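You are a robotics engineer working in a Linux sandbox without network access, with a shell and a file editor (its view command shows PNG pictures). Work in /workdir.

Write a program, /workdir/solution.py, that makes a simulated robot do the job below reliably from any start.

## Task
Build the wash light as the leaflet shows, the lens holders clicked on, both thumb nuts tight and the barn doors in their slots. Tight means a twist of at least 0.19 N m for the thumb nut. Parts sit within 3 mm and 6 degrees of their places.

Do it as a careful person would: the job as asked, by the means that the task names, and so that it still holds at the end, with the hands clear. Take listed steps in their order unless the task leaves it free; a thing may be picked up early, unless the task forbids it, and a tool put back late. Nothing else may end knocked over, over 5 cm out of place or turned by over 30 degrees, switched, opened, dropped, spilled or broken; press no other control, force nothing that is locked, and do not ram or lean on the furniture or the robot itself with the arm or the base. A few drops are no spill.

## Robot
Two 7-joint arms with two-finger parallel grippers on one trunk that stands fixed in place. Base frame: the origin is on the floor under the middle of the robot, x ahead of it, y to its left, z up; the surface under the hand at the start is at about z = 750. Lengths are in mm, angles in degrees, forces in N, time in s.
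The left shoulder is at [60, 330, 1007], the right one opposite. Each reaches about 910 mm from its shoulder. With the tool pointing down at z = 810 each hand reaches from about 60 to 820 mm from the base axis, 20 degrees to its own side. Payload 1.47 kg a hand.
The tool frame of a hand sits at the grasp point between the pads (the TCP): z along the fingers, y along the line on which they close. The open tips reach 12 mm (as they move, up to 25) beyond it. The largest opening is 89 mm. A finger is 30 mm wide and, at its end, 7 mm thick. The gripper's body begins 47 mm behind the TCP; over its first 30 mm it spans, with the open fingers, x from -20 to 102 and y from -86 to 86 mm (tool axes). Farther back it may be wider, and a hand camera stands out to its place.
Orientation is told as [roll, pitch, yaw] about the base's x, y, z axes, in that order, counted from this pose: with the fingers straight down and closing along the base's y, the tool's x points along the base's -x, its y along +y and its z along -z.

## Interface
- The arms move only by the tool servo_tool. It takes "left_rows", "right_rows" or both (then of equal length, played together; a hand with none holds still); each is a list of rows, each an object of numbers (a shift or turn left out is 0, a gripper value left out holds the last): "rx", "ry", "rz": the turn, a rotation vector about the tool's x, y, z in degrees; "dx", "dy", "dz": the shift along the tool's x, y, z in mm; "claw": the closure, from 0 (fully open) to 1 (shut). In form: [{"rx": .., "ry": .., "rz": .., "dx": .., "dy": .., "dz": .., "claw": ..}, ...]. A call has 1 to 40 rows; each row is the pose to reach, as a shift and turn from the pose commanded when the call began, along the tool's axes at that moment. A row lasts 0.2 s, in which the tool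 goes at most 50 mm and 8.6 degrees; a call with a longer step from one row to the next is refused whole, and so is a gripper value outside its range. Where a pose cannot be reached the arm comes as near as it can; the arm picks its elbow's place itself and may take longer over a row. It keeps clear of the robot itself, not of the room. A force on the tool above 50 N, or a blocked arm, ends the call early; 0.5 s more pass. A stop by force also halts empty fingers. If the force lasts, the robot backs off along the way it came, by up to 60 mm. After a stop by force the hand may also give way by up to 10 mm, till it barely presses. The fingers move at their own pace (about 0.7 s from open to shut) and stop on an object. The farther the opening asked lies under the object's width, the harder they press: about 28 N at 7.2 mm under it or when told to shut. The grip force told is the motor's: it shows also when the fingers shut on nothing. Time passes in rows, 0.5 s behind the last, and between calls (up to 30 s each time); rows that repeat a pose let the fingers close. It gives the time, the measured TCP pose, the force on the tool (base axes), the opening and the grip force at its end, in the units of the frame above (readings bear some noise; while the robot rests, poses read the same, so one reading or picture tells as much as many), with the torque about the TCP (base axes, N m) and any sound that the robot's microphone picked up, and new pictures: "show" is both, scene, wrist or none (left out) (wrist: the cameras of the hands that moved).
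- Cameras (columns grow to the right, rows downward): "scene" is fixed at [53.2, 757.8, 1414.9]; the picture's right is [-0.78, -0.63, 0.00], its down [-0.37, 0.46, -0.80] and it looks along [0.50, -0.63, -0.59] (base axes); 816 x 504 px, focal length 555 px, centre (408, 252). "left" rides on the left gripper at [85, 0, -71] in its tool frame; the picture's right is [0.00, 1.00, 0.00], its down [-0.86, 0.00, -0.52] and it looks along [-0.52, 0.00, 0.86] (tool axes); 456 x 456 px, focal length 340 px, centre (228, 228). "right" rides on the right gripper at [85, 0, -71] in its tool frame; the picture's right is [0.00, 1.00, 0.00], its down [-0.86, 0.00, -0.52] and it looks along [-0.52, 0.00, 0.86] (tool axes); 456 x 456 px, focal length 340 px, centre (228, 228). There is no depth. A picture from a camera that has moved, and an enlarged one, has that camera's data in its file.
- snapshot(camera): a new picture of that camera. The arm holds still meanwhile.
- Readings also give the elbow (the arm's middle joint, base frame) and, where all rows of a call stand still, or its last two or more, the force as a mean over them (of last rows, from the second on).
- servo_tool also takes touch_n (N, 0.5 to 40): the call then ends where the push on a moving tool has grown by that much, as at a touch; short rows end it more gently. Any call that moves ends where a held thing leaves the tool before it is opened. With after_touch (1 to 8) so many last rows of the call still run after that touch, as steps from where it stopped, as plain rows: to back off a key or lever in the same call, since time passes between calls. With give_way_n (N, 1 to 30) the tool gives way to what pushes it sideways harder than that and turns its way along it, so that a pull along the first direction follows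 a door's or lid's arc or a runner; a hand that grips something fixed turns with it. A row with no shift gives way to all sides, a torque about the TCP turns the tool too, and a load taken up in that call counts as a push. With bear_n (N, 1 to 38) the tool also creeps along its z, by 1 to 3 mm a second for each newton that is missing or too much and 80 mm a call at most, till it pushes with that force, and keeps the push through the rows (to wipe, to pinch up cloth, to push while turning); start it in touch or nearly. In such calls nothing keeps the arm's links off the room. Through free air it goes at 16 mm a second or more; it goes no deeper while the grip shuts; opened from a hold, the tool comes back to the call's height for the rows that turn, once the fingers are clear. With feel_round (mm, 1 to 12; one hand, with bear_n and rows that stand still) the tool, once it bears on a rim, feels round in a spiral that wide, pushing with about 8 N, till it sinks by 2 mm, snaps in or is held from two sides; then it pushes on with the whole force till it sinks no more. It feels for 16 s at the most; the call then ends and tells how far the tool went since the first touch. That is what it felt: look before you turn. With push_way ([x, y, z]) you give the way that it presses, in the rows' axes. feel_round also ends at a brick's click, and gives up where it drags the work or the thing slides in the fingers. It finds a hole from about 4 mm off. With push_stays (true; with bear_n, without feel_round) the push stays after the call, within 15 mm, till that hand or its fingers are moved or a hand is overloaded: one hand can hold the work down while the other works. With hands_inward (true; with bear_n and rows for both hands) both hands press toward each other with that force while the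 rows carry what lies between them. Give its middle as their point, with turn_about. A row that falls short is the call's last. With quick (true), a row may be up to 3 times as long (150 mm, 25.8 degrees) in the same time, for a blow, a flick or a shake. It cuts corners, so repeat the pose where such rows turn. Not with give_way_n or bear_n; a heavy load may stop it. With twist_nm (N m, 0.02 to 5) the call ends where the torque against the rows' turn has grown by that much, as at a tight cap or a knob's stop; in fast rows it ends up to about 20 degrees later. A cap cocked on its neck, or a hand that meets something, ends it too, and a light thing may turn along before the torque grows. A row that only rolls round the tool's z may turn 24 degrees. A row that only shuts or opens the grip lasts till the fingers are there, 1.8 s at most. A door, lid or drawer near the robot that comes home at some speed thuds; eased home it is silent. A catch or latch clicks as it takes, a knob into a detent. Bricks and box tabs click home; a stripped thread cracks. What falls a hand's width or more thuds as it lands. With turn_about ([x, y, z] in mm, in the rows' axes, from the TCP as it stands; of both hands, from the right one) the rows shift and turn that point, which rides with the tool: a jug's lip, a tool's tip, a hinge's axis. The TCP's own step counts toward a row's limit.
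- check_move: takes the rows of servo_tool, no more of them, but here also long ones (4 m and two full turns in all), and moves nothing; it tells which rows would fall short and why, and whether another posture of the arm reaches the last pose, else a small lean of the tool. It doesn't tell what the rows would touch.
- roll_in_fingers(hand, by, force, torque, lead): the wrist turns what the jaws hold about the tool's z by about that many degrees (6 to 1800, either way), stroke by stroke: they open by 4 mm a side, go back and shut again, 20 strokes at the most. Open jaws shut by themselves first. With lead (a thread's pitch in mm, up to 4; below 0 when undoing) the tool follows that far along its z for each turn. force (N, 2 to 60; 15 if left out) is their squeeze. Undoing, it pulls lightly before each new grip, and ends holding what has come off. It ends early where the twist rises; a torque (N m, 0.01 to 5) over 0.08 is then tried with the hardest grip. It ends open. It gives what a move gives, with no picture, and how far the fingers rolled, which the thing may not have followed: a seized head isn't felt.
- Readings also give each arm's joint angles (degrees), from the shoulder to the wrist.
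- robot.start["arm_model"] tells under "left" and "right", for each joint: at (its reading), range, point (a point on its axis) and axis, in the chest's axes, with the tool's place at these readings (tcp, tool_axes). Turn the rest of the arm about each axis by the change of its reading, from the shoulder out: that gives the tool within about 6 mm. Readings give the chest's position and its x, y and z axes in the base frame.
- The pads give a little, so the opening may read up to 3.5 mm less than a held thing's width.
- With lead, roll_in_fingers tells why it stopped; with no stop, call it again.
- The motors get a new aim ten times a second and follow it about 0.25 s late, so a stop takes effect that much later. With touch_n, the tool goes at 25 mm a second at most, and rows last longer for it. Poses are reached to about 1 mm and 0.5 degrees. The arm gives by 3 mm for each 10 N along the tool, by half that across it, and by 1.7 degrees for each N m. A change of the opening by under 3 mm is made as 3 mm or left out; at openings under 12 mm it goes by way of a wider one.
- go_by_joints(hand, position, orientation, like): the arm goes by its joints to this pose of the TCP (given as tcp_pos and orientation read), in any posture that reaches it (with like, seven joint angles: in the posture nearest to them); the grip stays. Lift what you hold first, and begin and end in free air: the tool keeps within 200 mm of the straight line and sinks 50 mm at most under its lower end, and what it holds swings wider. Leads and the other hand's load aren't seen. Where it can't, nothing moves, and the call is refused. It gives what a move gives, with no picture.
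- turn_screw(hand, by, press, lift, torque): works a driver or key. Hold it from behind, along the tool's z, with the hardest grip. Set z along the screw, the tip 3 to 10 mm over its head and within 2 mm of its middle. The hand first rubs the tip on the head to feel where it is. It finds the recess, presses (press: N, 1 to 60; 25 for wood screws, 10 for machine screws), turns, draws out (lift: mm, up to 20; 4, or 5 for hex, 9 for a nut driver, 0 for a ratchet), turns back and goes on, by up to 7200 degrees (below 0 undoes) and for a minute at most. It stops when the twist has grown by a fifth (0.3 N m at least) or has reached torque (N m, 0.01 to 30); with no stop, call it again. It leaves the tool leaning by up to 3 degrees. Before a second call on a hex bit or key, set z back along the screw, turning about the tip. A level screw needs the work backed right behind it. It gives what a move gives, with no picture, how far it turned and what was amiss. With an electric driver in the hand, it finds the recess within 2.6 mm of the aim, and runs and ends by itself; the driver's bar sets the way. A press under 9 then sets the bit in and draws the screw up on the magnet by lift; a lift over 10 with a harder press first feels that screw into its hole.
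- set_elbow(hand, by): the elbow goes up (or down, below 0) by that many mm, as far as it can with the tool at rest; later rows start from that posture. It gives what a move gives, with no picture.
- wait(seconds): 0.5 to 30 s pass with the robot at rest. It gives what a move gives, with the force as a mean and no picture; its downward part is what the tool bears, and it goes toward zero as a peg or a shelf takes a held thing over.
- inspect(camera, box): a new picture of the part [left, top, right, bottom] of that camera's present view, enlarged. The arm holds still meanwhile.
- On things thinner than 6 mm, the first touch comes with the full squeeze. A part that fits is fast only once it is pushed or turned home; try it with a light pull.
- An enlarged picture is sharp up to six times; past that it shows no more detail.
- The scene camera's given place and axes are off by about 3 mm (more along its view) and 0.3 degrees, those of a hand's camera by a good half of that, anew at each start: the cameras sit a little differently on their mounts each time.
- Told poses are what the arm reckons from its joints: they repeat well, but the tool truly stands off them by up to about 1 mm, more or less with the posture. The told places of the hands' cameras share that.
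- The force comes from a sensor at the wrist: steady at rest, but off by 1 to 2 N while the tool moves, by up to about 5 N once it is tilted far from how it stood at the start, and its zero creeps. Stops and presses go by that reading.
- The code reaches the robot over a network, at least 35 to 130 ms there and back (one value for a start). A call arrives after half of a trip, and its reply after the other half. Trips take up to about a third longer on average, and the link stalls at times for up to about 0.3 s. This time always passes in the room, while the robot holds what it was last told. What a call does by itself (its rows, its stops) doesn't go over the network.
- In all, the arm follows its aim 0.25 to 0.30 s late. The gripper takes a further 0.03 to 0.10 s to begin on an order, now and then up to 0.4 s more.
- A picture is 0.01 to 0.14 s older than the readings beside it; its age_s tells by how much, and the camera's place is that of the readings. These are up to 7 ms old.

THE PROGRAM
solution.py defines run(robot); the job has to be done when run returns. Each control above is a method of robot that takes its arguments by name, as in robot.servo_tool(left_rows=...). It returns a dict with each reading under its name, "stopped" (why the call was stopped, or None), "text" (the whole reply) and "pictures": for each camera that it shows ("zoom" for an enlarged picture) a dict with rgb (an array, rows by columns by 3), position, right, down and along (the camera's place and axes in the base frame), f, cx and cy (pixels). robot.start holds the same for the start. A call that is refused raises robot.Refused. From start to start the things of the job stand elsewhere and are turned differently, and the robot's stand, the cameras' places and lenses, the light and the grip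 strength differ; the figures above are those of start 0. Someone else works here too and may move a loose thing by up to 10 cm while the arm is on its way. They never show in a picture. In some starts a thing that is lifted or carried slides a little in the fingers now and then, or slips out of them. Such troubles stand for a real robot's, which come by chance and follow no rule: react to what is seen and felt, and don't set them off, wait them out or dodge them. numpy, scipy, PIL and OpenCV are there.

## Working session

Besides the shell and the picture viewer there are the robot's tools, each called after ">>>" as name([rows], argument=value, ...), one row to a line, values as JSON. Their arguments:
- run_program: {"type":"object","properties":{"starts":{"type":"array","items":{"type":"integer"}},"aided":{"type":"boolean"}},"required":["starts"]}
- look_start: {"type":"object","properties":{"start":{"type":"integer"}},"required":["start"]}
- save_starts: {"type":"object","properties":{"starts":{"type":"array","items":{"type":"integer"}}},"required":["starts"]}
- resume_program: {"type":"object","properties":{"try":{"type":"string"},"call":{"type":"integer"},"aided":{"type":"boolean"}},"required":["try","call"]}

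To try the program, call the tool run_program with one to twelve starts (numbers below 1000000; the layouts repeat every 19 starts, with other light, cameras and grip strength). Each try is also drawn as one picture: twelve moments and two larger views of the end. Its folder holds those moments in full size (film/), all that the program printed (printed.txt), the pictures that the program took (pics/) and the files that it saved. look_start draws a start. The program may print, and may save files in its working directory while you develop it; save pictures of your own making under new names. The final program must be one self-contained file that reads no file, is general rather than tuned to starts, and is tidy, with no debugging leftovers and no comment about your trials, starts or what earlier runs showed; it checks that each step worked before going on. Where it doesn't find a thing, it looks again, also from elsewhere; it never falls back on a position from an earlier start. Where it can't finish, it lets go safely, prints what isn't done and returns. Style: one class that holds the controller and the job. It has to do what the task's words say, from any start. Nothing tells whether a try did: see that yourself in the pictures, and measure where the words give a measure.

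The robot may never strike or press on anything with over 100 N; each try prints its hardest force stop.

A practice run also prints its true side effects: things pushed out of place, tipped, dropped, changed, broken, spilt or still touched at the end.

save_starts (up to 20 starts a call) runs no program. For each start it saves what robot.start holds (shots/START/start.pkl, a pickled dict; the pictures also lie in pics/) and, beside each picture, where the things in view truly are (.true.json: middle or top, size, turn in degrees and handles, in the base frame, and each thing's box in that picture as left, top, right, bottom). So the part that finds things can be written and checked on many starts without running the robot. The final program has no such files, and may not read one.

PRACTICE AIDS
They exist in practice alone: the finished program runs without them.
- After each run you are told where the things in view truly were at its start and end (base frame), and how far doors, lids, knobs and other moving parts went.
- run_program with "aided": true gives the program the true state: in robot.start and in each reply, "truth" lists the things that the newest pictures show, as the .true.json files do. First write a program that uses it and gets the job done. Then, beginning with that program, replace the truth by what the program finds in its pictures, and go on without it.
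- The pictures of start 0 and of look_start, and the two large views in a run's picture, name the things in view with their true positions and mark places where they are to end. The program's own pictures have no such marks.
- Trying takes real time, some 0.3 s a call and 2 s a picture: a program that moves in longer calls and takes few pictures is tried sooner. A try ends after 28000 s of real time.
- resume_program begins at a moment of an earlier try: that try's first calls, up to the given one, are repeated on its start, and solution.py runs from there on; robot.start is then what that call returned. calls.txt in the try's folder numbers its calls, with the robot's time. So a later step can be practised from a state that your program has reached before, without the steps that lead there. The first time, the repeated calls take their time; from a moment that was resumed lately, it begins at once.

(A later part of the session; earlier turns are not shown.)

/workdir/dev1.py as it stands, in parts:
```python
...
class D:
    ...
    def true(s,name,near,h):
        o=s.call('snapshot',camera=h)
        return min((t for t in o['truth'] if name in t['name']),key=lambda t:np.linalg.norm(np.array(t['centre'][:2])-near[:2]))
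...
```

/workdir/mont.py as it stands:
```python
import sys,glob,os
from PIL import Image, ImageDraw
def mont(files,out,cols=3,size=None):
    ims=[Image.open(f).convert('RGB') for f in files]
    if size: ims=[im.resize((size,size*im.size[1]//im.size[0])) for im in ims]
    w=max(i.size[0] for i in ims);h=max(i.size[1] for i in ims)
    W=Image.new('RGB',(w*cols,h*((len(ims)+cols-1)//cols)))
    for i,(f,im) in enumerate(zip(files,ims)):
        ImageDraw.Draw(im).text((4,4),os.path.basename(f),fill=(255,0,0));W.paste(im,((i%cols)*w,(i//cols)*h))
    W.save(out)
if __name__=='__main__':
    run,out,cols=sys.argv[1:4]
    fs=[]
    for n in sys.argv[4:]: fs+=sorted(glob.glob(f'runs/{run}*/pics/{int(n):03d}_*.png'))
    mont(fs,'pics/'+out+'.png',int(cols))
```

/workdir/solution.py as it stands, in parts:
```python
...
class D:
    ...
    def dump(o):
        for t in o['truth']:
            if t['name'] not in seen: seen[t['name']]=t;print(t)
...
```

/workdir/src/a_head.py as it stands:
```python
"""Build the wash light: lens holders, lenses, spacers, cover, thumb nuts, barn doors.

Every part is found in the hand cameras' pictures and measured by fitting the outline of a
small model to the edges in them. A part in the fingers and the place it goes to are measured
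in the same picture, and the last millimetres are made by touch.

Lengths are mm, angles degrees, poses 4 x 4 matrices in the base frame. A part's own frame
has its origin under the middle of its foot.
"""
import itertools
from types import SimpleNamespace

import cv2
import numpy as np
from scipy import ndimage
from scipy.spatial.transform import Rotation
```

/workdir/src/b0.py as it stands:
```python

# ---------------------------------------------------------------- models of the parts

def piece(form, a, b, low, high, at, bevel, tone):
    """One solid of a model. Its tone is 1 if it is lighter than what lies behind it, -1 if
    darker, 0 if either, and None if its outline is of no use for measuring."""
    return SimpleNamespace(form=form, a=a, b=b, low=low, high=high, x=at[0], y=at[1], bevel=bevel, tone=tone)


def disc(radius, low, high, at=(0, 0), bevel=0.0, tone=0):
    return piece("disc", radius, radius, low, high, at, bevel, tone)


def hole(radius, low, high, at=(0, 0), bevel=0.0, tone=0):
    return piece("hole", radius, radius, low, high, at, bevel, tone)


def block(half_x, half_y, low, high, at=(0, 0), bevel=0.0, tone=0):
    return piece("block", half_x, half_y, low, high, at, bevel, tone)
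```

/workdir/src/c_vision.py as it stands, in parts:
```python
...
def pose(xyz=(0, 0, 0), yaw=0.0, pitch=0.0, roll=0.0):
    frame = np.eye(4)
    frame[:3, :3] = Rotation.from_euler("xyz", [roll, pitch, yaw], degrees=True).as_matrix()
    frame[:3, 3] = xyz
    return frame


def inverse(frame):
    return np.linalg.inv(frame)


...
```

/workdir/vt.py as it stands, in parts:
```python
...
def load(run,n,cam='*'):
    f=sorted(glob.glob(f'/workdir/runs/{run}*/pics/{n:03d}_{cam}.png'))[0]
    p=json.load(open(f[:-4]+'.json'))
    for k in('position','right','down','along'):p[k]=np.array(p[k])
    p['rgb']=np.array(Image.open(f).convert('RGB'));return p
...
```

View /workdir/start0/pics/000_scene.png

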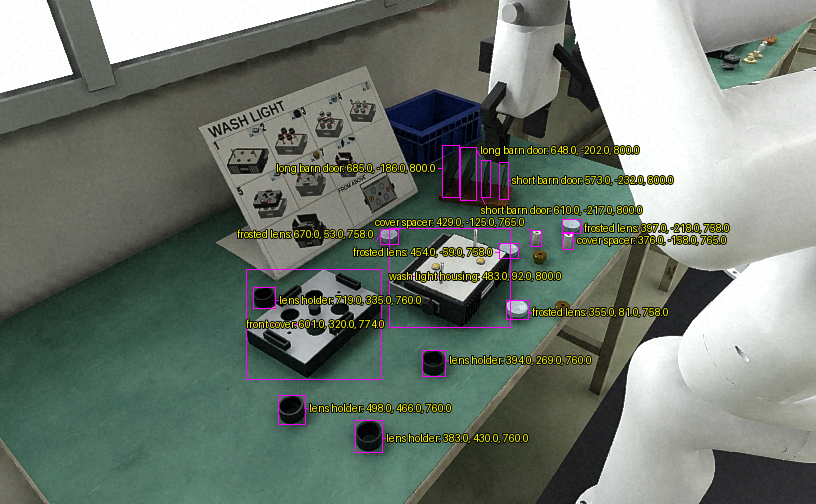

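```bash
cd /workdir && ls runs runs/* | head -80; ls pics; ls shots/0 shots/0/pics; cat runs/007*/calls.txt | head -30
```

```text
runs:
002_start0
003_start0
004_start0
005_start0
006_start0
007_start0

runs/002_start0:
calls.txt
film
film.png
pics
printed.txt
solution.py

runs/003_start0:
calls.txt
film
film.png
pics
printed.txt
solution.py

runs/004_start0:
calls.txt
film
film.png
pics
printed.txt
solution.py

runs/005_start0:
calls.txt
film
film.png
pics
printed.txt
solution.py

runs/006_start0:
calls.txt
film
film.png
pics
printed.txt
solution.py

runs/007_start0:
calls.txt
film
film.png
pics
printed.txt
solution.py
a.png
b.png
c.png
d.png
m0.png
m12.png
m18.png
m6.png
shots/0:
pics
start.pkl

shots/0/pics:
000_left.json
000_left.png
000_left.true.json
000_right.json
000_right.png
000_right.true.json
000_scene.json
000_scene.png
000_scene.true.json
1 1.6 s servo_tool
2 4.0 s servo_tool
3 4.8 s servo_tool
4 4.9 s snapshot
5 5.9 s servo_tool
6 7.1 s servo_tool
7 8.3 s servo_tool
8 9.5 s servo_tool
9 9.6 s inspect
10 9.6 s inspect
11 13.0 s servo_tool
12 13.1 s snapshot
13 15.5 s servo_tool
14 17.9 s servo_tool
15 18.0 s snapshot
16 18.0 s snapshot
17 21.3 s servo_tool
18 21.3 s inspect
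19 22.9 s servo_tool
20 23.0 s inspect
21 26.0 s servo_tool
22 26.1 s inspect
23 28.9 s servo_tool
24 31.3 s servo_tool
25 31.3 s snapshot
26 32.4 s servo_tool
27 32.4 s inspect
28 33.8 s servo_tool
29 33.9 s inspect
30 36.9 s servo_tool
```

```bash
cd /workdir && for r in 002 003 004 005 006 007; do echo $r; ls runs/${r}_start0/pics/*.png | xargs -n1 basename | tr '\n' ' '; echo; done; python3 mont.py 002 a 4 0 1 2 3 4 5 6 7 8 9
```

```text
002
000_left.png 000_right.png 000_scene.png 001_zoom.png 002_zoom.png 003_zoom.png 004_zoom.png 005_zoom.png 006_zoom.png 007_zoom.png 008_zoom.png 009_zoom.png 
003
000_left.png 000_right.png 000_scene.png 003_zoom.png 004_zoom.png 005_zoom.png 006_zoom.png 009_zoom.png 011_zoom.png 014_zoom.png 018_zoom.png 020_zoom.png 022_zoom.png 025_zoom.png 027_zoom.png 029_zoom.png 033_zoom.png 035_zoom.png 038_zoom.png 040_zoom.png 042_zoom.png 045_zoom.png 047_zoom.png 049_zoom.png 052_zoom.png 054_zoom.png 056_zoom.png 059_zoom.png 
004
000_left.png 000_right.png 000_scene.png 073_zoom.png 076_zoom.png 077_zoom.png 
005
000_left.png 000_right.png 000_scene.png 010_zoom.png 011_zoom.png 070_zoom.png 079_zoom.png 080_zoom.png 092_zoom.png 
006
000_left.png 000_right.png 000_scene.png 005_left.png 037_left.png 041_left.png 044_left.png 062_left.png 066_left.png 069_left.png 081_left.png 084_left.png 088_left.png 099_left.png 103_left.png 
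007
000_left.png 000_right.png 000_scene.png 004_right.png 010_zoom.png 011_zoom.png 014_right.png 017_left.png 018_scene.png 020_zoom.png 022_zoom.png 025_zoom.png 029_left.png 031_zoom.png 033_zoom.png 036_zoom.png 038_zoom.png 040_zoom.png 043_zoom.png 046_left.png 052_zoom.png 053_left.png 057_zoom.png 058_left.png 061_zoom.png 063_left.png 
```

View /workdir/pics/a.png

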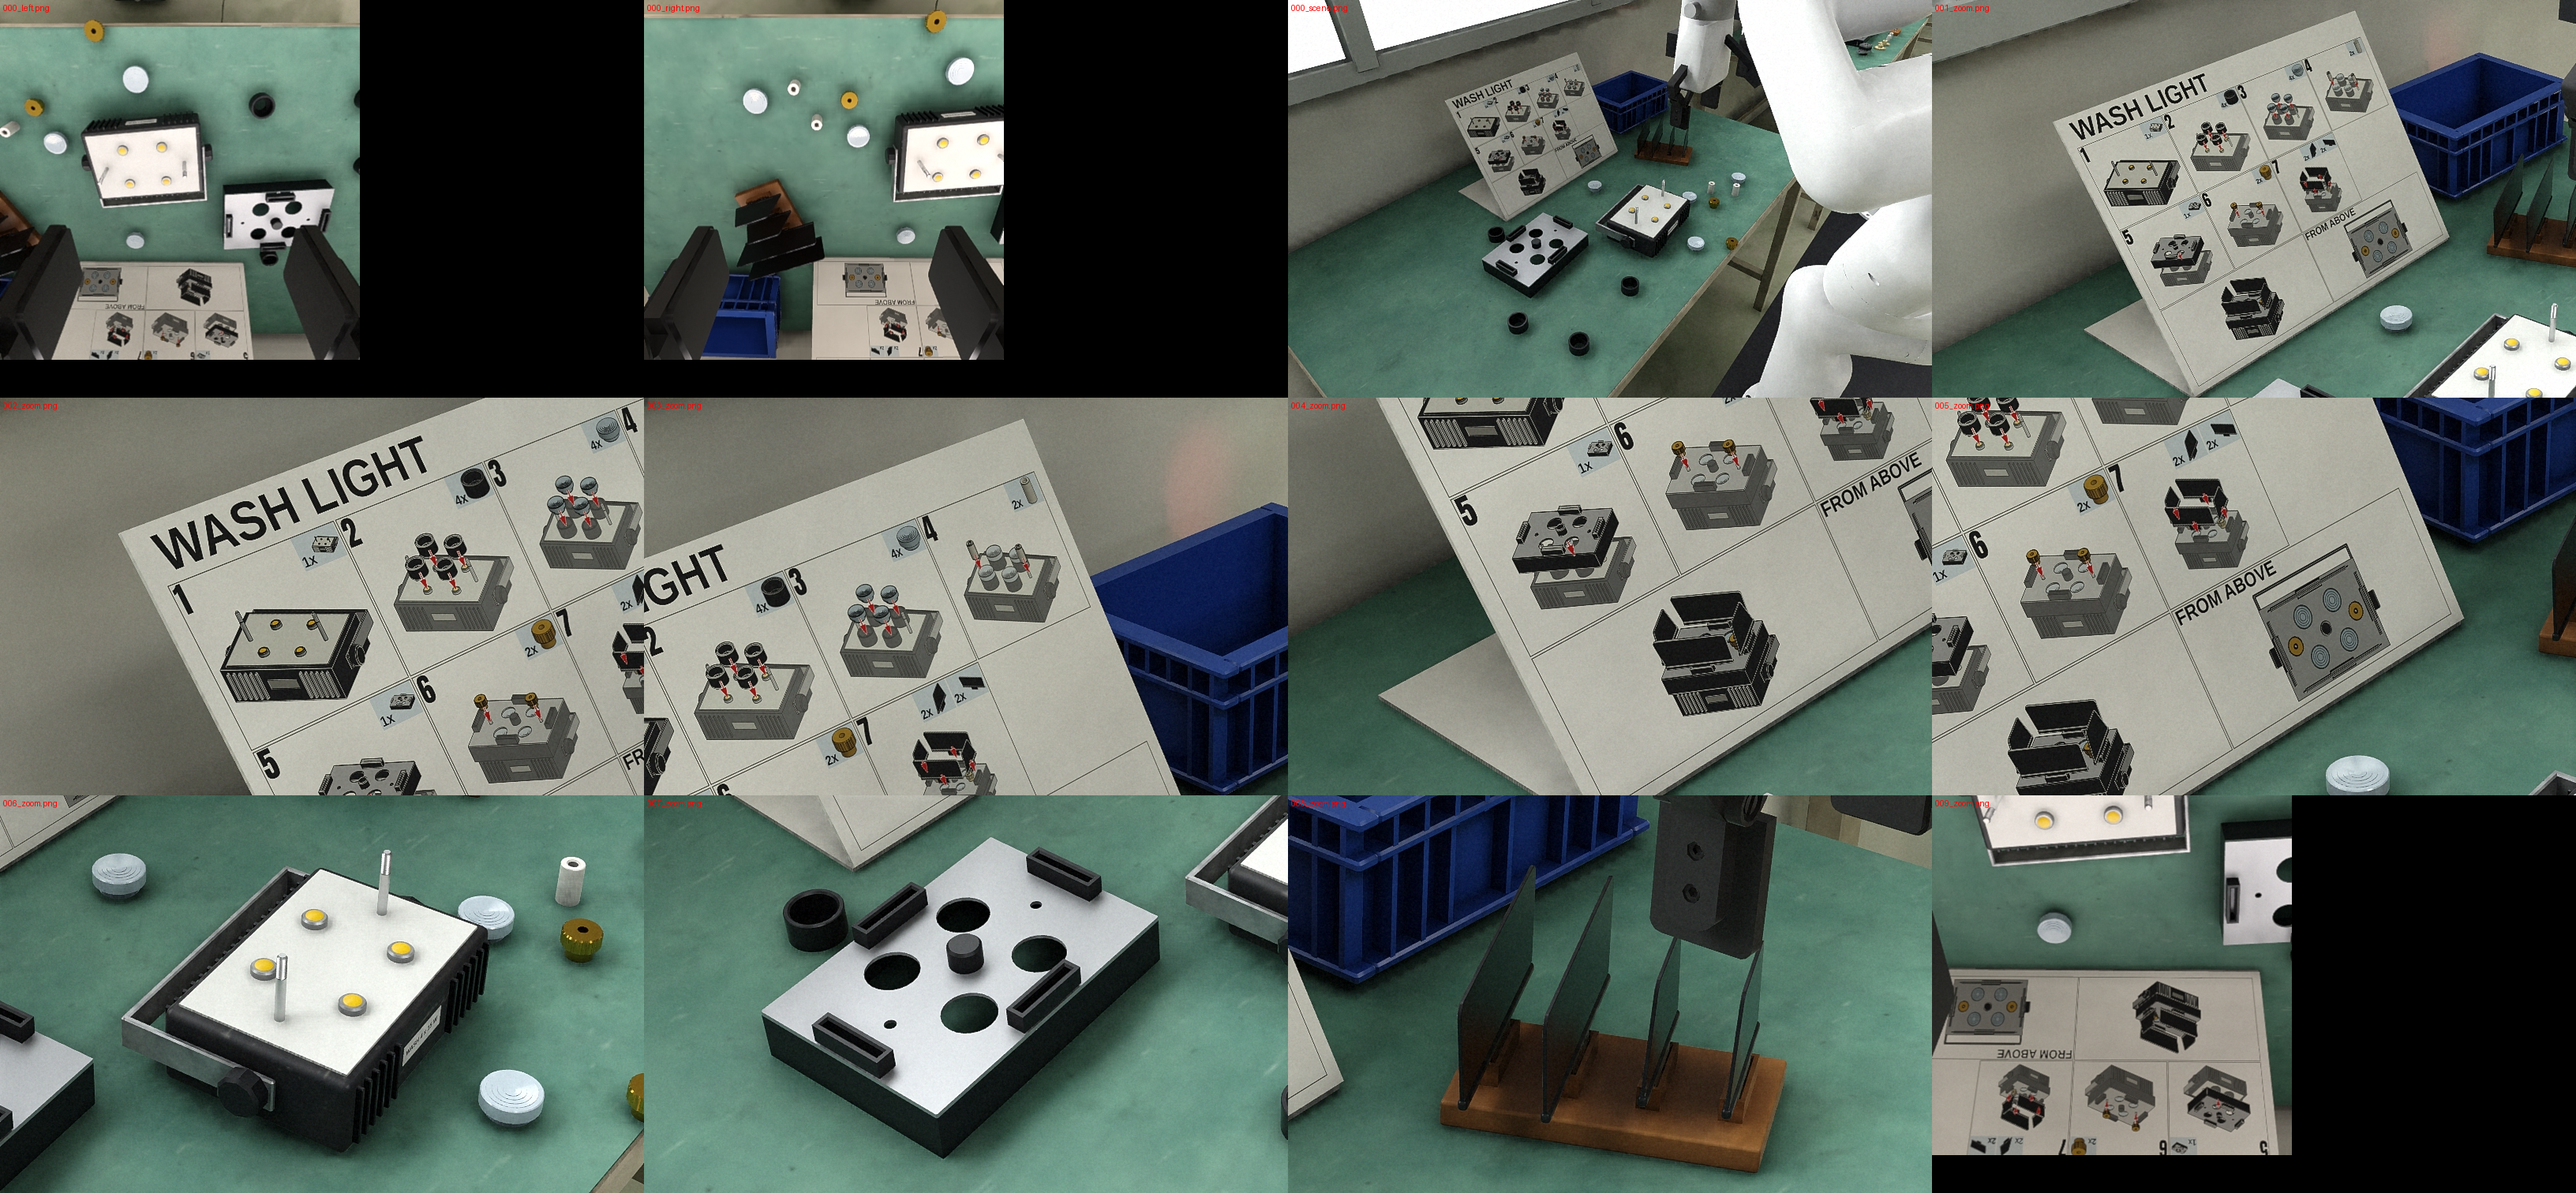

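```bash
cd /workdir && python3 - <<'E'
import mont,glob
fs=[glob.glob(f'runs/{r}*/pics/{n:03d}_*.png')[0] for r,n in [('006',5),('006',37),('006',41),('006',44),('007',4),('007',10),('007',11),('007',17),('007',29),('007',46),('007',52),('007',57)]]
mont.mont(fs,'pics/a.png',4,456)
E
```

```text
(no output)
```

View /workdir/pics/a.png

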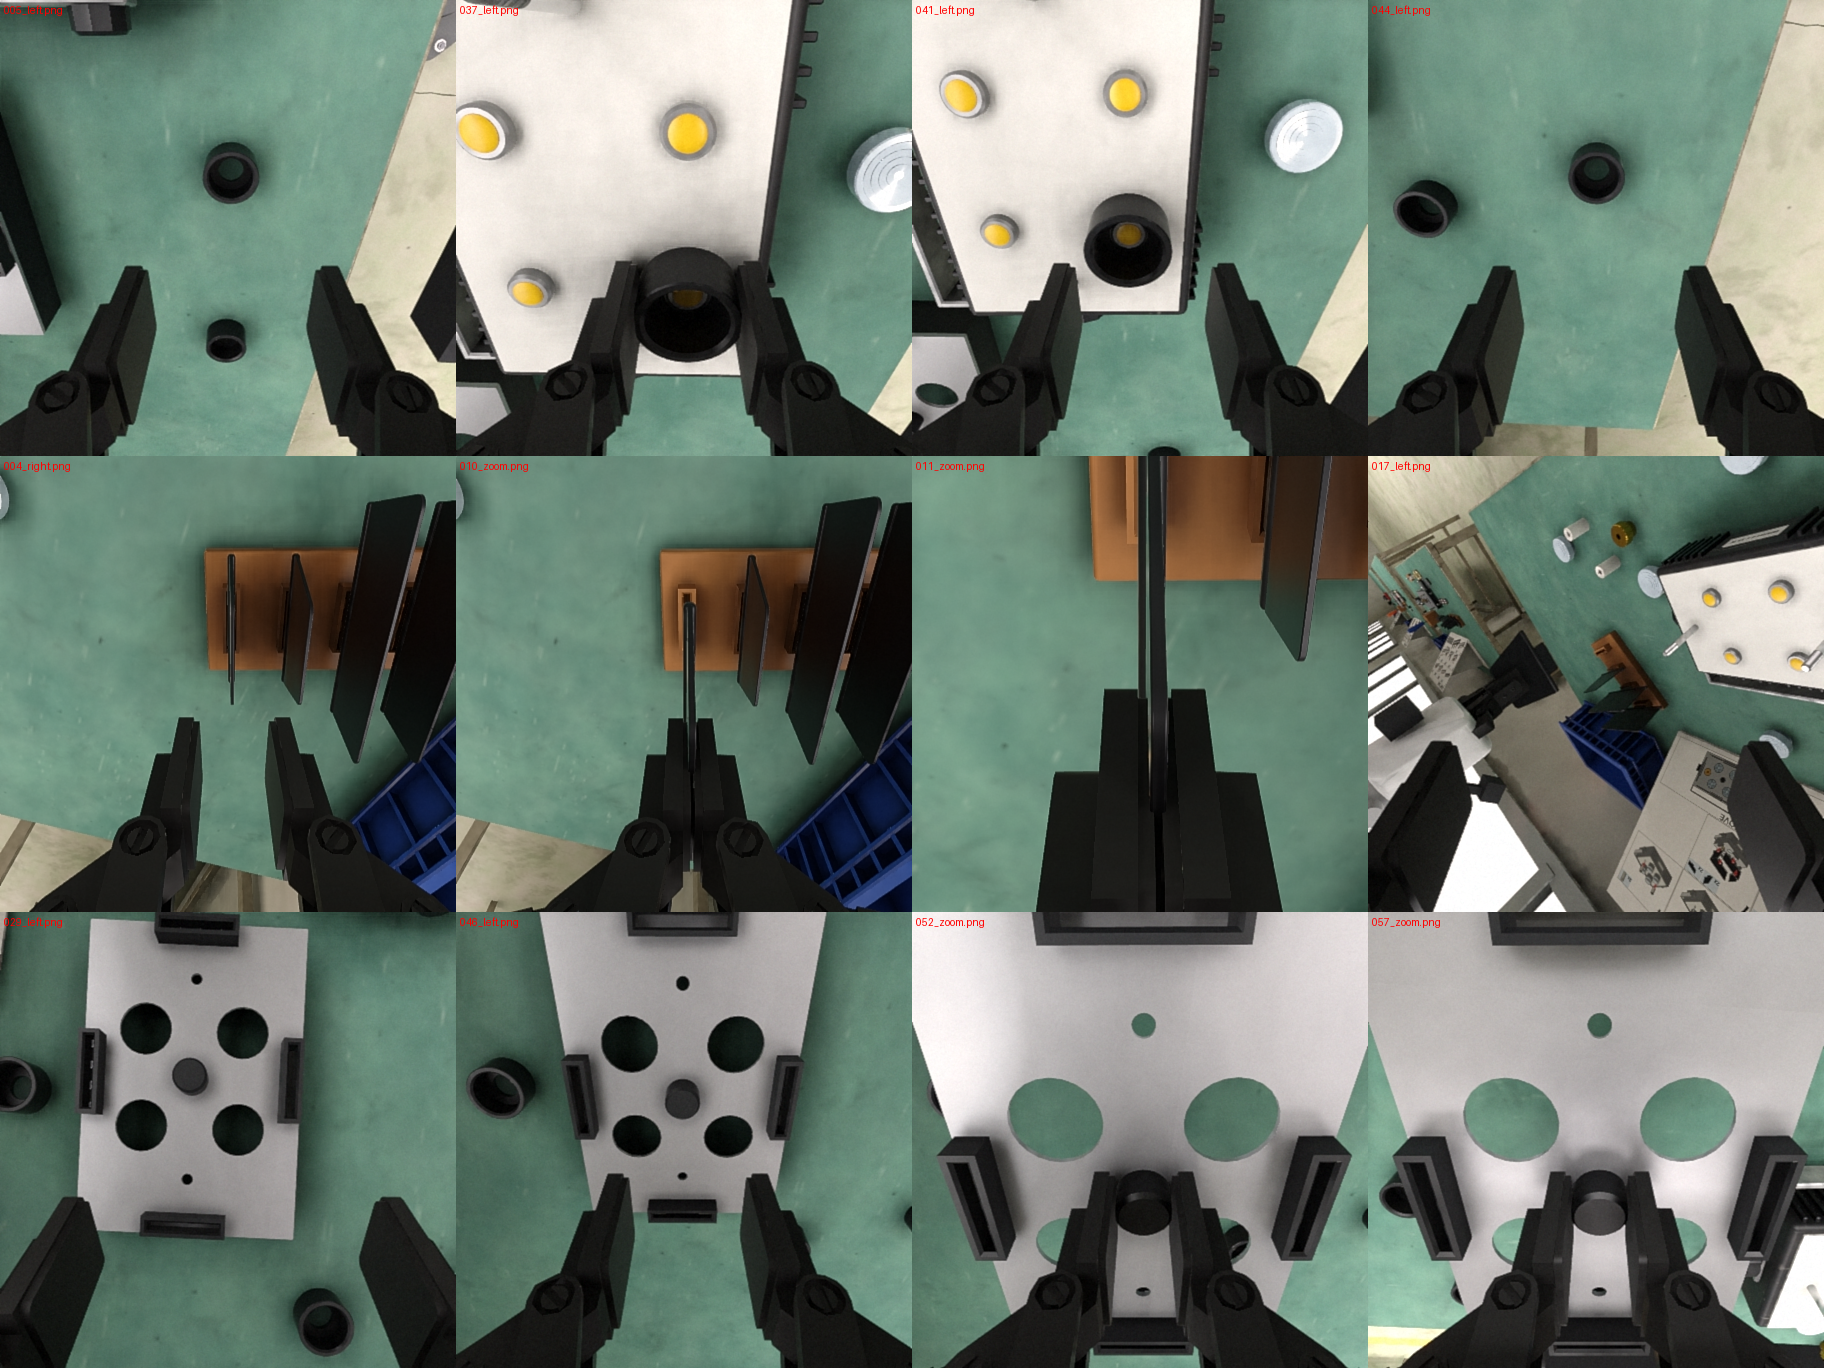

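```bash
cd /workdir && python3 - <<'E'
import pickle,json,glob,numpy as np
np.set_printoptions(precision=1,suppress=True,linewidth=200)
s=pickle.load(open('shots/0/start.pkl','rb'))
print([k for k in s]);print(s['arm_model']['left'] if len(str(s['arm_model']['left']))<2500 else str(s['arm_model']['left'])[:2500])
print({k:(v if k!='rgb' else v.shape) for k,v in s['pictures']['left'].items()})
for i in range(19):
    s=pickle.load(open(f'shots/{i}/start.pkl','rb'))
    T={}
    for f in glob.glob(f'shots/{i}/pics/*.true.json'):
        j=json.load(open(f));j=j if isinstance(j,list) else j.get('things',j)
        for t in j:T[t['name'],tuple(np.round(t['centre'][:2]))]=t
    h=[t for (n,_),t in T.items() if 'housing' in n][0]
    a=np.radians(h['yaw']);c=np.array(h['centre'][:2]);u=np.array([np.cos(a),np.sin(a)]);v=np.array([-u[1],u[0]])
    rho=lambda p:[round(float(np.hypot(p[0]-60,p[1]-y))) for y in(330,-330)]
    print(i,s['chest position'],s['left_tcp_pos'],'f',round(s['pictures']['left']['f']),c,round(h['yaw']),'studs',rho(c+60*u),rho(c-60*u),'slots',rho(c+86*u),rho(c-86*u),rho(c+58*v),rho(c-58*v))
print(h)
E
```

```text
['stopped', 'text', 'clock', 'left_tcp_pos', 'left_orientation', 'left_wrist_force', 'left_ft_torque', 'left_grip_width', 'left_grip_force', 'left_joint angles', 'left_elbow', 'right_tcp_pos', 'right_orientation', 'right_wrist_force', 'right_ft_torque', 'right_grip_width', 'right_grip_force', 'right_joint angles', 'right_elbow', 'chest position', 'chest axes', 'pictures', 'arm_model']
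{'at': [62.82, -26.4, -23.91, 117.86, -10.37, 86.62, -138.14], 'range': [[-175.0, 175.0], [-116.0, 118.0], [-175.0, 175.0], [-3.0, 181.0], [-175.0, 175.0], [-95.0, 178.0], [-175.0, 175.0]], 'point': [[60.0, 330.0, 0.0], [60.0, 330.0, 0.0], [0.5, 445.9, 262.4], [39.0, 417.4, 283.8], [306.7, 197.0, 339.6], [306.7, 197.0, 339.6], [363.3, 146.4, 242.6]], 'axis': [[0.0, 0.0, -1.0], [0.8896, 0.4568, 0.0], [0.2032, -0.3956, -0.8957], [0.6473, 0.7406, -0.1803], [-0.7444, 0.6651, 0.0591], [0.6662, 0.7458, -0.0006], [0.0006, 0.0003, 1.0]], 'slides': [False, False, False, False, False, False, False], 'tcp': [363.2, 146.3, 92.8], 'tool_axes': [[-1.0, -0.0014, 0.0006], [-0.0014, 1.0, -0.0003], [-0.0006, -0.0003, -1.0]]}
{'position': array([ 279.6,  147.2, 1169.9]), 'right': array([-0.,  1., -0.]), 'down': array([0.9, 0. , 0.5]), 'along': array([ 0.5, -0. , -0.9]), 'f': 340.0, 'cx': 228.0, 'cy': 228.0, 'age_s': 0.043, 'rgb': (456, 456, 3)}
0 [-0.0, -0.0, 1006.9] [363.3, 146.6, 1099.9] f 340 [483.  92.] -85 studs [522, 561] [454, 638] slots [539, 546] [443, 656] [534, 643] [439, 554]
1 [0.1, 0.0, 1007.0] [384.0, 77.9, 1094.3] f 340 [421.  57.] -87 studs [493, 489] [416, 573] slots [512, 474] [403, 592] [498, 572] [410, 489]
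2 [0.0, -0.0, 1006.8] [406.0, 222.3, 1042.0] f 340 [630.  64.] -88 studs [658, 662] [604, 727] slots [672, 651] [595, 743] [681, 742] [578, 645]
3 [0.1, -0.2, 1007.2] [409.8, 215.6, 1083.4] f 340 [561.  84.] -93 studs [584, 611] [537, 692] slots [597, 595] [530, 711] [612, 694] [505, 608]
4 [-0.0, 0.1, 1007.0] [407.5, 220.0, 1037.8] f 340 [493. 179.] 26 studs [503, 724] [418, 614] slots [523, 748] [403, 590] [419, 694] [501, 647]
5 [0.1, -0.1, 1006.9] [391.0, 26.1, 1092.0] f 340 [ 673. -137.] -15 studs [826, 694] [715, 593] slots [851, 717] [692, 572] [751, 676] [794, 613]
6 [0.1, -0.0, 1007.0] [394.1, 243.4, 1089.7] f 340 [638.  39.] 60 studs [653, 740] [646, 633] slots [658, 763] [648, 611] [589, 661] [705, 714]
7 [0.1, 0.1, 1006.9] [396.3, 239.9, 1080.3] f 340 [575. 153.] -179 studs [489, 663] [601, 752] slots [465, 645] [626, 772] [567, 669] [528, 746]
8 [0.0, 0.0, 1006.9] [451.4, 100.4, 1034.7] f 340 [565. -62.] 90 studs [604, 602] [678, 546] slots [590, 617] [695, 537] [595, 521] [686, 624]
9 [-0.2, -0.0, 1006.9] [384.2, 76.7, 1082.3] f 340 [504.  18.] -86 studs [582, 533] [507, 600] slots [601, 521] [493, 616] [589, 613] [499, 517]
10 [0.1, 0.1, 1007.1] [362.3, 148.6, 1087.1] f 340 [462.   6.] -89 studs [557, 488] [480, 564] slots [575, 475] [466, 582] [562, 570] [473, 480]
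11 [0.0, 0.1, 1006.9] [372.9, 120.0, 1074.1] f 340 [632.  -5.] -178 studs [613, 605] [714, 712] slots [592, 583] [737, 735] [696, 633] [634, 687]
12 [-0.1, -0.1, 1007.0] [377.0, 105.9, 1093.3] f 340 [558.  46.] -90 studs [605, 590] [546, 662] slots [620, 576] [536, 679] [624, 671] [524, 579]
13 [0.1, 0.1, 1007.1] [378.6, 100.5, 1097.0] f 340 [441. -62.] -180 studs [507, 418] [590, 516] slots [491, 399] [610, 538] [590, 435] [507, 501]
14 [-0.2, 0.0, 1006.8] [436.6, 152.0, 1033.6] f 340 [645.  96.] -96 studs [649, 685] [616, 765] slots [659, 669] [612, 784] [686, 768] [574, 682]
15 [0.0, -0.1, 1007.1] [414.9, 203.6, 1065.9] f 340 [653. 100.] 108 studs [600, 753] [676, 716] slots [585, 763] [694, 711] [592, 678] [682, 788]
16 [-0.1, 0.1, 1007.1] [390.5, 28.9, 1092.9] f 340 [428. -40.] 87 studs [484, 510] [564, 431] slots [468, 529] [583, 417] [480, 427] [566, 514]
17 [0.0, 0.1, 1007.1] [413.3, 208.0, 1089.4] f 340 [456.  72.] -95 studs [504, 519] [448, 612] slots [519, 501] [439, 633] [525, 603] [422, 529]
18 [-0.0, -0.1, 1007.0] [443.2, 133.6, 1023.6] f 340 [465. -92.] -11 studs [635, 516] [537, 427] slots [657, 537] [517, 409] [554, 510] [620, 434]
{'name': 'wash light housing', 'centre': [465.0, -92.0, 800.0], 'size': [209.0, 150.0, 101.0], 'yaw': -11.0, 'tilt': 0, 'foot_top_z': [750.0, 851.0], 'box': [0, 50, 82, 248]}
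```

```bash
cd /workdir && python3 - <<'E'
import pickle,json,glob,numpy as np
np.set_printoptions(precision=0,suppress=True,linewidth=200)
for i in range(19):
    T={}
    for f in glob.glob(f'shots/{i}/pics/*.true.json'):
        j=json.load(open(f));j=j if isinstance(j,list) else j.get('things',j)
        for t in j:T[t['name'],tuple(np.round(t['centre'][:2]))]=t
    rho=lambda p:[round(float(np.hypot(p[0]-60,p[1]-y))) for y in(330,-330)]
    d=sorted([(rho(t['centre'])[1],n[0],np.array(t['centre'][:2]),t['yaw']) for (n,_),t in T.items() if 'barn' in n],key=lambda a:a[0])
    c=[t for (n,_),t in T.items() if 'front' in n]
    o=sorted([(min(rho(t['centre'])),n.split()[-1]) for (n,_),t in T.items() if 'barn' not in n and 'front' not in n and 'hous' not in n])
    print(i,[(a[0],a[1]) for a in d],d[-1][2:] if d else'', 'cover',rho(c[0]['centre']) if c else None,'small',len(o),o[0],o[-2:])
print({n for n,_ in T})
E
```

```text
0 [(522, 's'), (561, 's'), (602, 'l'), (641, 'l')] (array([ 685., -186.]), -68.0) cover [541, 846] small 10 (338, 'holder') [(659, 'holder'), (670, 'lens')]
1 [(396, 's'), (435, 's'), (475, 'l'), (514, 'l')] (array([ 567., -247.]), -93.0) cover [504, 870] small 10 (202, 'holder') [(473, 'lens'), (555, 'holder')]
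2 [(501, 's'), (541, 's'), (583, 'l'), (623, 'l')] (array([ 677., -244.]), -77.0) cover [683, 954] small 10 (399, 'holder') [(659, 'spacer'), (792, 'spacer')]
3 [(485, 's'), (519, 's'), (554, 'l'), (589, 'l')] (array([ 643., -249.]), -110.0) cover [607, 959] small 10 (354, 'lens') [(659, 'holder'), (731, 'lens')]
4 [(451, 's'), (490, 's'), (530, 'l'), (570, 'l')] (array([ 613., -192.]), -86.0) cover [553, 935] small 10 (244, 'lens') [(432, 'lens'), (470, 'lens')]
5 [(619, 's'), (655, 's'), (692, 'l'), (728, 'l')] (array([ 787., -371.]), -117.0) cover [678, 893] small 10 (397, 'lens') [(648, 'holder'), (762, 'holder')]
6 [(473, 's'), (511, 's'), (550, 'l'), (589, 'l')] (array([ 633., -195.]), -62.0) cover [722, 1027] small 10 (321, 'holder') [(589, 'holder'), (672, 'holder')]
7 [(503, 's'), (543, 's'), (584, 'l'), (625, 'l')] (array([ 653., -134.]), -73.0) cover [483, 938] small 10 (285, 'holder') [(450, 'lens'), (529, 'holder')]
8 [(458, 's'), (498, 's'), (540, 'l'), (580, 'l')] (array([ 639., -291.]), -89.0) cover [534, 809] small 10 (227, 'holder') [(446, 'spacer'), (554, 'holder')]
9 [(516, 's'), (556, 's'), (598, 'l'), (637, 'l')] (array([ 697., -317.]), -94.0) cover [562, 858] small 10 (299, 'holder') [(643, 'holder'), (650, 'lens')]
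10 [(468, 's'), (506, 's'), (546, 'l'), (586, 'l')] (array([ 644., -288.]), -98.0) cover [524, 800] small 10 (263, 'lens') [(605, 'spacer'), (616, 'holder')]
11 [(513, 's'), (553, 's'), (594, 'l'), (634, 'l')] (array([ 687., -237.]), -86.0) cover [679, 994] small 10 (320, 'lens') [(510, 'spacer'), (547, 'lens')]
12 [(396, 's'), (427, 's'), (460, 'l'), (493, 'l')] (array([ 543., -231.]), -111.0) cover [573, 919] small 10 (391, 'holder') [(674, 'lens'), (749, 'spacer')]
13 [(352, 's'), (391, 's'), (431, 'l'), (470, 'l')] (array([ 521., -240.]), -90.0) cover [442, 831] small 10 (189, 'spacer') [(482, 'holder'), (546, 'holder')]
14 [(547, 's'), (587, 's'), (627, 'l'), (667, 'l')] (array([ 721., -240.]), -90.0) cover [602, 943] small 10 (427, 'spacer') [(745, 'holder'), (791, 'lens')]
15 [(557, 's'), (596, 's'), (636, 'l'), (675, 'l')] (array([ 715., -166.]), -87.0) cover [652, 1035] small 10 (420, 'holder') [(565, 'spacer'), (654, 'lens')]
16 [(405, 's'), (444, 's'), (485, 'l'), (524, 'l')] (array([ 582., -376.]), -85.0) cover [528, 829] small 10 (293, 'holder') [(563, 'lens'), (593, 'spacer')]
17 [(553, 's'), (591, 's'), (631, 'l'), (670, 'l')] (array([ 717., -197.]), -90.0) cover [514, 863] small 10 (298, 'holder') [(573, 'lens'), (611, 'holder')]
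18 [(437, 's'), (475, 's'), (517, 'l'), (556, 'l')] (array([ 615., -304.]), -95.0) cover [463, 823] small 10 (175, 'lens') [(549, 'spacer'), (592, 'holder')]
{'front cover', 'wash light housing', 'lens holder', 'cover spacer', 'long barn door', 'frosted lens', 'short barn door'}
```

```bash
cd /workdir && cat > dev2.py <<'E'
import pickle
DOWN = np.diag([-1.0, 1.0, -1.0, 1.0])
def tool(xyz, yaw, lean=0.0):
    return pose(xyz, yaw, lean) @ DOWN
def run(robot):
    aim={}
    for h in('left','right'):
        r,p,y=robot.start[h+'_orientation'];aim[h]=pose(robot.start[h+'_tcp_pos'],y,p,r)@DOWN
    def rows(h,g,n):
        d=inverse(aim[h])@g;v=np.r_[d[:3,3],Rotation.from_matrix(d[:3,:3]).as_rotvec(degrees=True)];aim[h]=g
        return [dict(zip(('dx','dy','dz','rx','ry','rz'),map(float,v*(i+1)/n))) for i in range(n)]
    T=[]
    for (x,y,z,yaw,lean),n in (((260,160,1100,10,0),6),((540,170,1100,10,0),7),((600,330,1100,60,0),8),((330,330,1100,70,0),7),((480,330,1100,170,15),14)):
        o=robot.servo_tool(left_rows=rows('left',tool((x,y,z),yaw,lean),n),right_rows=rows('right',tool((x,-y,z),-yaw,lean),n),show='wrist')
        T+=o.get('truth',[])
        if o['stopped']:print(o['text'])
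    pickle.dump(T,open('truth.pkl','wb'))
E
cat src/a_head.py src/b0.py src/c_vision.py dev2.py > solution.py
```

```text
(no output)
```

>>> run_program(starts=[19,24,30], aided=true)

```text
start 19: the program ran to its end; ended at 12 s after 5 calls; force stops 0; side effects: none; picture: runs/008_start19/film.png
truly, at the start (base frame, mm): wash light housing middle [483.0, 92.0, 800.0], turned -85.0 degrees; frosted lens middle [355.0, 81.0, 758.0], turned -22.0 degrees; frosted lens middle [397.0, -218.0, 758.0], turned 162.0 degrees; frosted lens middle [670.0, 52.0, 758.0], turned 176.0 degrees; frosted lens middle [454.0, -59.0, 758.0], turned -159.0 degrees; front cover middle [601.0, 320.0, 774.0], turned 94.0 degrees; cover spacer middle [429.0, -125.0, 765.0], turned -96.0 degrees; cover spacer middle [376.0, -158.0, 765.0], turned -136.0 degrees; long barn door middle [685.0, -187.0, 800.0], turned -68.0 degrees; long barn door middle [648.0, -202.0, 800.0], turned -68.0 degrees; short barn door middle [610.0, -217.0, 800.0], turned -68.0 degrees; short barn door middle [573.0, -232.0, 800.0], turned -68.0 degrees; lens holder middle [719.0, 335.0, 760.0], turned -72.0 degrees; lens holder middle [499.0, 466.0, 760.0], turned -122.0 degrees; lens holder middle [394.0, 269.0, 760.0], turned 105.0 degrees; lens holder middle [383.0, 430.0, 760.0], turned -67.0 degrees
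truly, at the end (base frame, mm): wash light housing middle [483.0, 92.0, 800.0], turned -85.0 degrees; frosted lens middle [355.0, 81.0, 758.0], turned -22.0 degrees; frosted lens middle [397.0, -218.0, 758.0], turned 162.0 degrees; frosted lens middle [670.0, 52.0, 758.0], turned 176.0 degrees; frosted lens middle [454.0, -59.0, 758.0], turned -159.0 degrees; front cover middle [601.0, 320.0, 774.0], turned 94.0 degrees; cover spacer middle [429.0, -125.0, 765.0], turned -96.0 degrees; cover spacer middle [376.0, -158.0, 765.0], turned -136.0 degrees; long barn door middle [685.0, -187.0, 800.0], turned -68.0 degrees; long barn door middle [648.0, -202.0, 800.0], turned -68.0 degrees; short barn door middle [610.0, -217.0, 800.0], turned -68.0 degrees; short barn door middle [573.0, -232.0, 800.0], turned -68.0 degrees; lens holder middle [499.0, 466.0, 760.0], turned -122.0 degrees; lens holder middle [394.0, 269.0, 760.0], turned 105.0 degrees; lens holder middle [383.0, 430.0, 760.0], turned -67.0 degrees; thumb nut middle [394.0, -76.0, 760.0], turned -45.0 degrees

start 24: the program ran to its end; ended at 12 s after 5 calls; force stops 0; side effects: none; picture: runs/008_start24/film.png
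truly, at the start (base frame, mm): wash light housing middle [673.0, -138.0, 800.0], turned -15.0 degrees; frosted lens middle [570.0, -285.0, 758.0], turned 35.0 degrees; frosted lens middle [447.0, -242.0, 758.0], turned 31.0 degrees; frosted lens middle [530.0, 95.0, 758.0], turned 158.0 degrees; frosted lens middle [493.0, -408.0, 758.0], turned 93.0 degrees; front cover middle [734.0, 256.0, 774.0], turned -88.0 degrees; cover spacer middle [483.0, 146.0, 765.0], turned -129.0 degrees; cover spacer middle [530.0, -4.0, 765.0], turned -138.0 degrees; long barn door middle [787.0, -371.0, 800.0], turned -117.0 degrees; long barn door middle [752.0, -353.0, 800.0], turned -117.0 degrees; short barn door middle [715.0, -334.0, 800.0], turned -117.0 degrees; short barn door middle [679.0, -316.0, 800.0], turned -117.0 degrees; lens holder middle [544.0, 207.0, 760.0], turned -59.0 degrees; lens holder middle [475.0, -117.0, 760.0], turned 52.0 degrees; lens holder middle [770.0, 53.0, 760.0], turned 155.0 degrees; lens holder middle [624.0, 10.0, 760.0], turned -37.0 degrees
truly, at the end (base frame, mm): wash light housing middle [673.0, -138.0, 800.0], turned -15.0 degrees; frosted lens middle [570.0, -285.0, 758.0], turned 35.0 degrees; frosted lens middle [447.0, -242.0, 758.0], turned 31.0 degrees; frosted lens middle [530.0, 95.0, 758.0], turned 158.0 degrees; frosted lens middle [493.0, -408.0, 758.0], turned 93.0 degrees; front cover middle [734.0, 256.0, 774.0], turned -88.0 degrees; cover spacer middle [483.0, 146.0, 765.0], turned -129.0 degrees; cover spacer middle [530.0, -4.0, 765.0], turned -138.0 degrees; long barn door middle [752.0, -353.0, 800.0], turned -117.0 degrees; short barn door middle [715.0, -334.0, 800.0], turned -117.0 degrees; short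 barn door middle [679.0, -316.0, 800.0], turned -117.0 degrees; lens holder middle [544.0, 207.0, 760.0], turned -59.0 degrees; lens holder middle [475.0, -117.0, 760.0], turned 52.0 degrees; lens holder middle [770.0, 53.0, 760.0], turned 155.0 degrees; lens holder middle [624.0, 10.0, 760.0], turned -37.0 degrees; thumb nut middle [440.0, -45.0, 760.0], turned -71.0 degrees

start 30: the program ran to its end; ended at 15 s after 5 calls; force stops 0; side effects: none; picture: runs/008_start30/film.png
truly, at the start (base frame, mm): wash light housing middle [632.0, -5.0, 800.0], turned -178.0 degrees; frosted lens middle [470.0, -357.0, 758.0], turned 148.0 degrees; frosted lens middle [578.0, -153.0, 758.0], turned 113.0 degrees; frosted lens middle [380.0, -313.0, 758.0], turned 69.0 degrees; frosted lens middle [440.0, -212.0, 758.0], turned 91.0 degrees; front cover middle [735.0, 399.0, 774.0], turned -17.0 degrees; cover spacer middle [444.0, 77.0, 765.0], turned 64.0 degrees; cover spacer middle [556.0, 213.0, 765.0], turned 158.0 degrees; long barn door middle [687.0, -237.0, 800.0], turned -86.0 degrees; long barn door middle [647.0, -241.0, 800.0], turned -86.0 degrees; short barn door middle [606.0, -244.0, 800.0], turned -86.0 degrees; short barn door middle [566.0, -247.0, 800.0], turned -86.0 degrees; lens holder middle [459.0, 318.0, 760.0], turned 6.0 degrees; lens holder middle [401.0, 159.0, 760.0], turned 35.0 degrees; lens holder middle [503.0, 409.0, 760.0], turned 179.0 degrees; lens holder middle [500.0, 112.0, 760.0], turned 1.0 degrees
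truly, at the end (base frame, mm): wash light housing middle [632.0, -5.0, 800.0], turned -178.0 degrees; frosted lens middle [470.0, -357.0, 758.0], turned 148.0 degrees; frosted lens middle [578.0, -153.0, 758.0], turned 113.0 degrees; frosted lens middle [380.0, -313.0, 758.0], turned 69.0 degrees; frosted lens middle [440.0, -212.0, 758.0], turned 91.0 degrees; front cover middle [735.0, 399.0, 774.0], turned -17.0 degrees; cover spacer middle [444.0, 77.0, 765.0], turned 64.0 degrees; cover spacer middle [556.0, 213.0, 765.0], turned 158.0 degrees; long barn door middle [687.0, -237.0, 800.0], turned -86.0 degrees; long barn door middle [647.0, -241.0, 800.0], turned -86.0 degrees; short barn door middle [606.0, -244.0, 800.0], turned -86.0 degrees; short barn door middle [566.0, -247.0, 800.0], turned -86.0 degrees; lens holder middle [459.0, 318.0, 760.0], turned 6.0 degrees; lens holder middle [401.0, 159.0, 760.0], turned 35.0 degrees; lens holder middle [503.0, 409.0, 760.0], turned 179.0 degrees; lens holder middle [500.0, 112.0, 760.0], turned 1.0 degrees
```

```bash
cd /workdir; ls runs; ls runs/*start19*/ runs/*start19*/pics
```

```text
002_start0
003_start0
004_start0
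005_start0
006_start0
007_start0
008_start19
008_start24
008_start30
runs/008_start19/:
calls.txt
film
film.png
pics
printed.txt
solution.py
truth.pkl

runs/008_start19/pics:
000_left.json
000_left.png
000_right.json
000_right.png
000_scene.json
000_scene.png
001_left.json
001_left.png
001_right.json
001_right.png
002_left.json
002_left.png
002_right.json
002_right.png
003_left.json
003_left.png
003_right.json
003_right.png
005_left.json
005_left.png
005_right.json
005_right.png
006_left.json
006_left.png
006_right.json
006_right.png
```

```bash
cd /workdir && python3 - <<'E'
import mont,glob
fs=sorted(glob.glob('runs/008_start24/pics/00[1-9]_left.png'))+sorted(glob.glob('runs/008_start24/pics/00[1-9]_right.png'))
mont.mont(fs,'pics/a.png',5,400)
E
ls -la --time-style=full-iso runs/008_*/printed.txt runs/008_*/pics/001_left.png
```

```text
-rw-r--r-- 1 agent agent 313713 1970-01-01 00:00:00.000000000 +0000 runs/008_start19/pics/001_left.png
-rw-r--r-- 1 agent agent      0 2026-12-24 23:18:04.057744316 +0000 runs/008_start19/printed.txt
-rw-r--r-- 1 agent agent 309441 1970-01-01 00:00:00.000000000 +0000 runs/008_start24/pics/001_left.png
-rw-r--r-- 1 agent agent      0 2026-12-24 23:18:08.320261494 +0000 runs/008_start24/printed.txt
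-rw-r--r-- 1 agent agent 292527 1970-01-01 00:00:00.000000000 +0000 runs/008_start30/pics/001_left.png
-rw-r--r-- 1 agent agent      0 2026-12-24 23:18:08.099380536 +0000 runs/008_start30/printed.txt
```

View /workdir/pics/a.png

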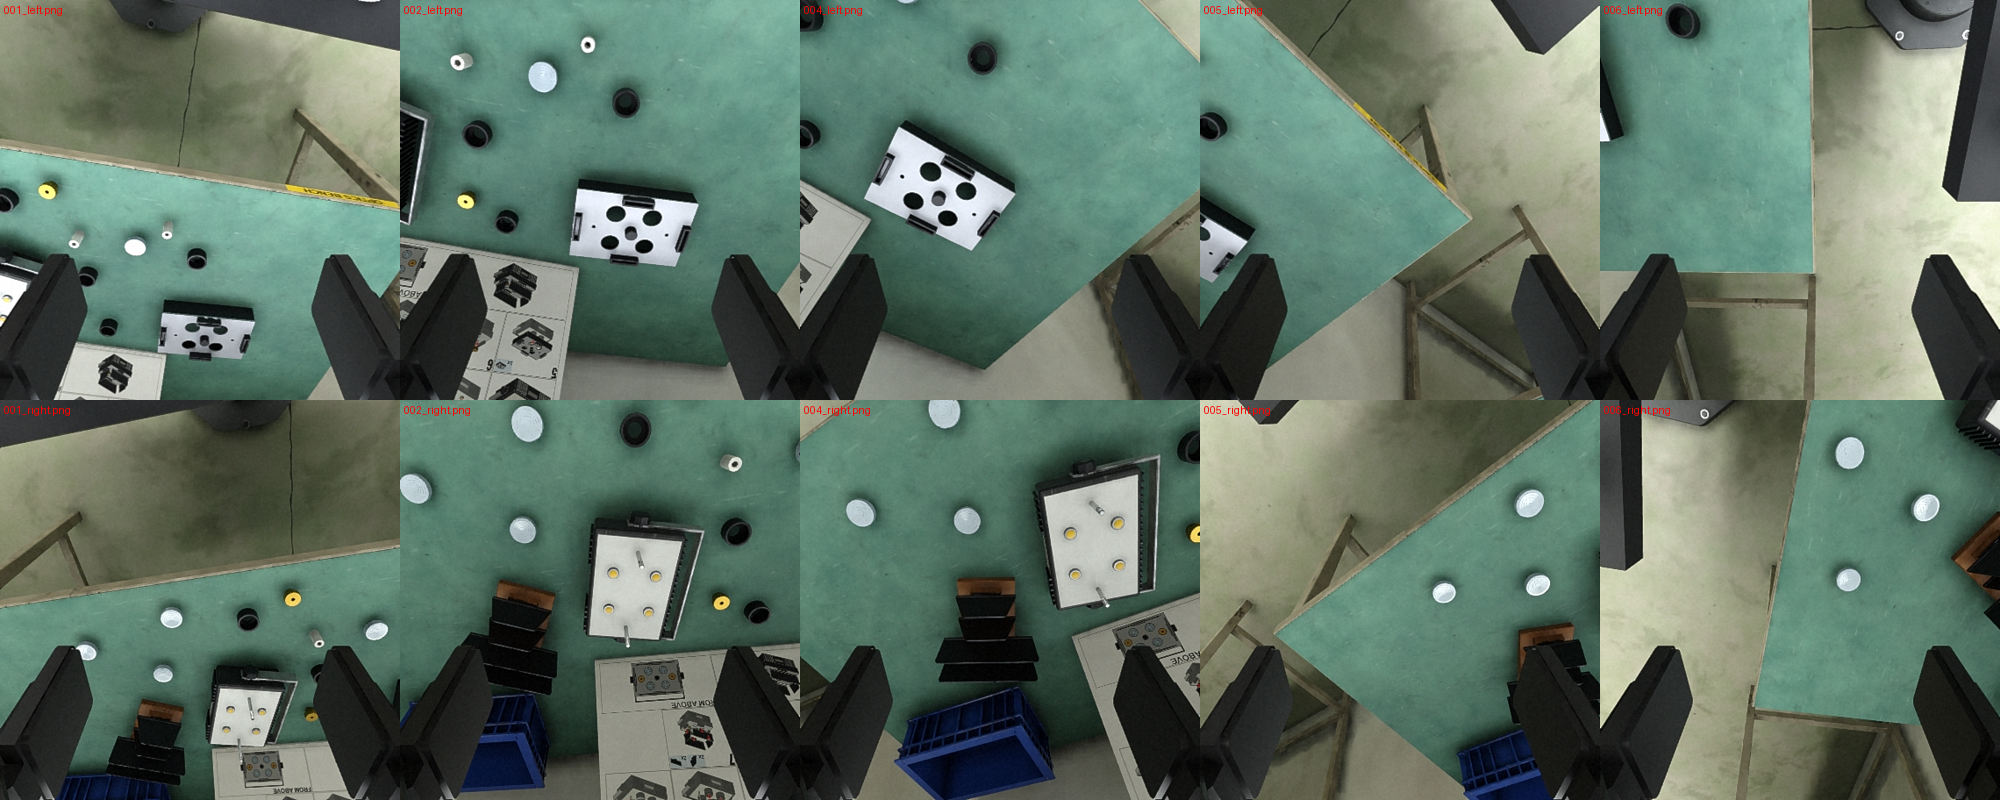

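```bash
cd /workdir && python3 - <<'E'
s=open('dev2.py').read()
a=s.index('(((260');b=s.index(':\n        o=robot')
s=s[:a]+'(((300,160,1100,10,0),6),((560,170,1100,10,0),7),((700,230,1090,165,20),21),((600,360,1100,60,0),15),((330,330,1100,70,0),7))'+s[b:]
open('dev2.py','w').write(s)
E
cat src/a_head.py src/b0.py src/c_vision.py dev2.py > solution.py
```

```text
(no output)
```

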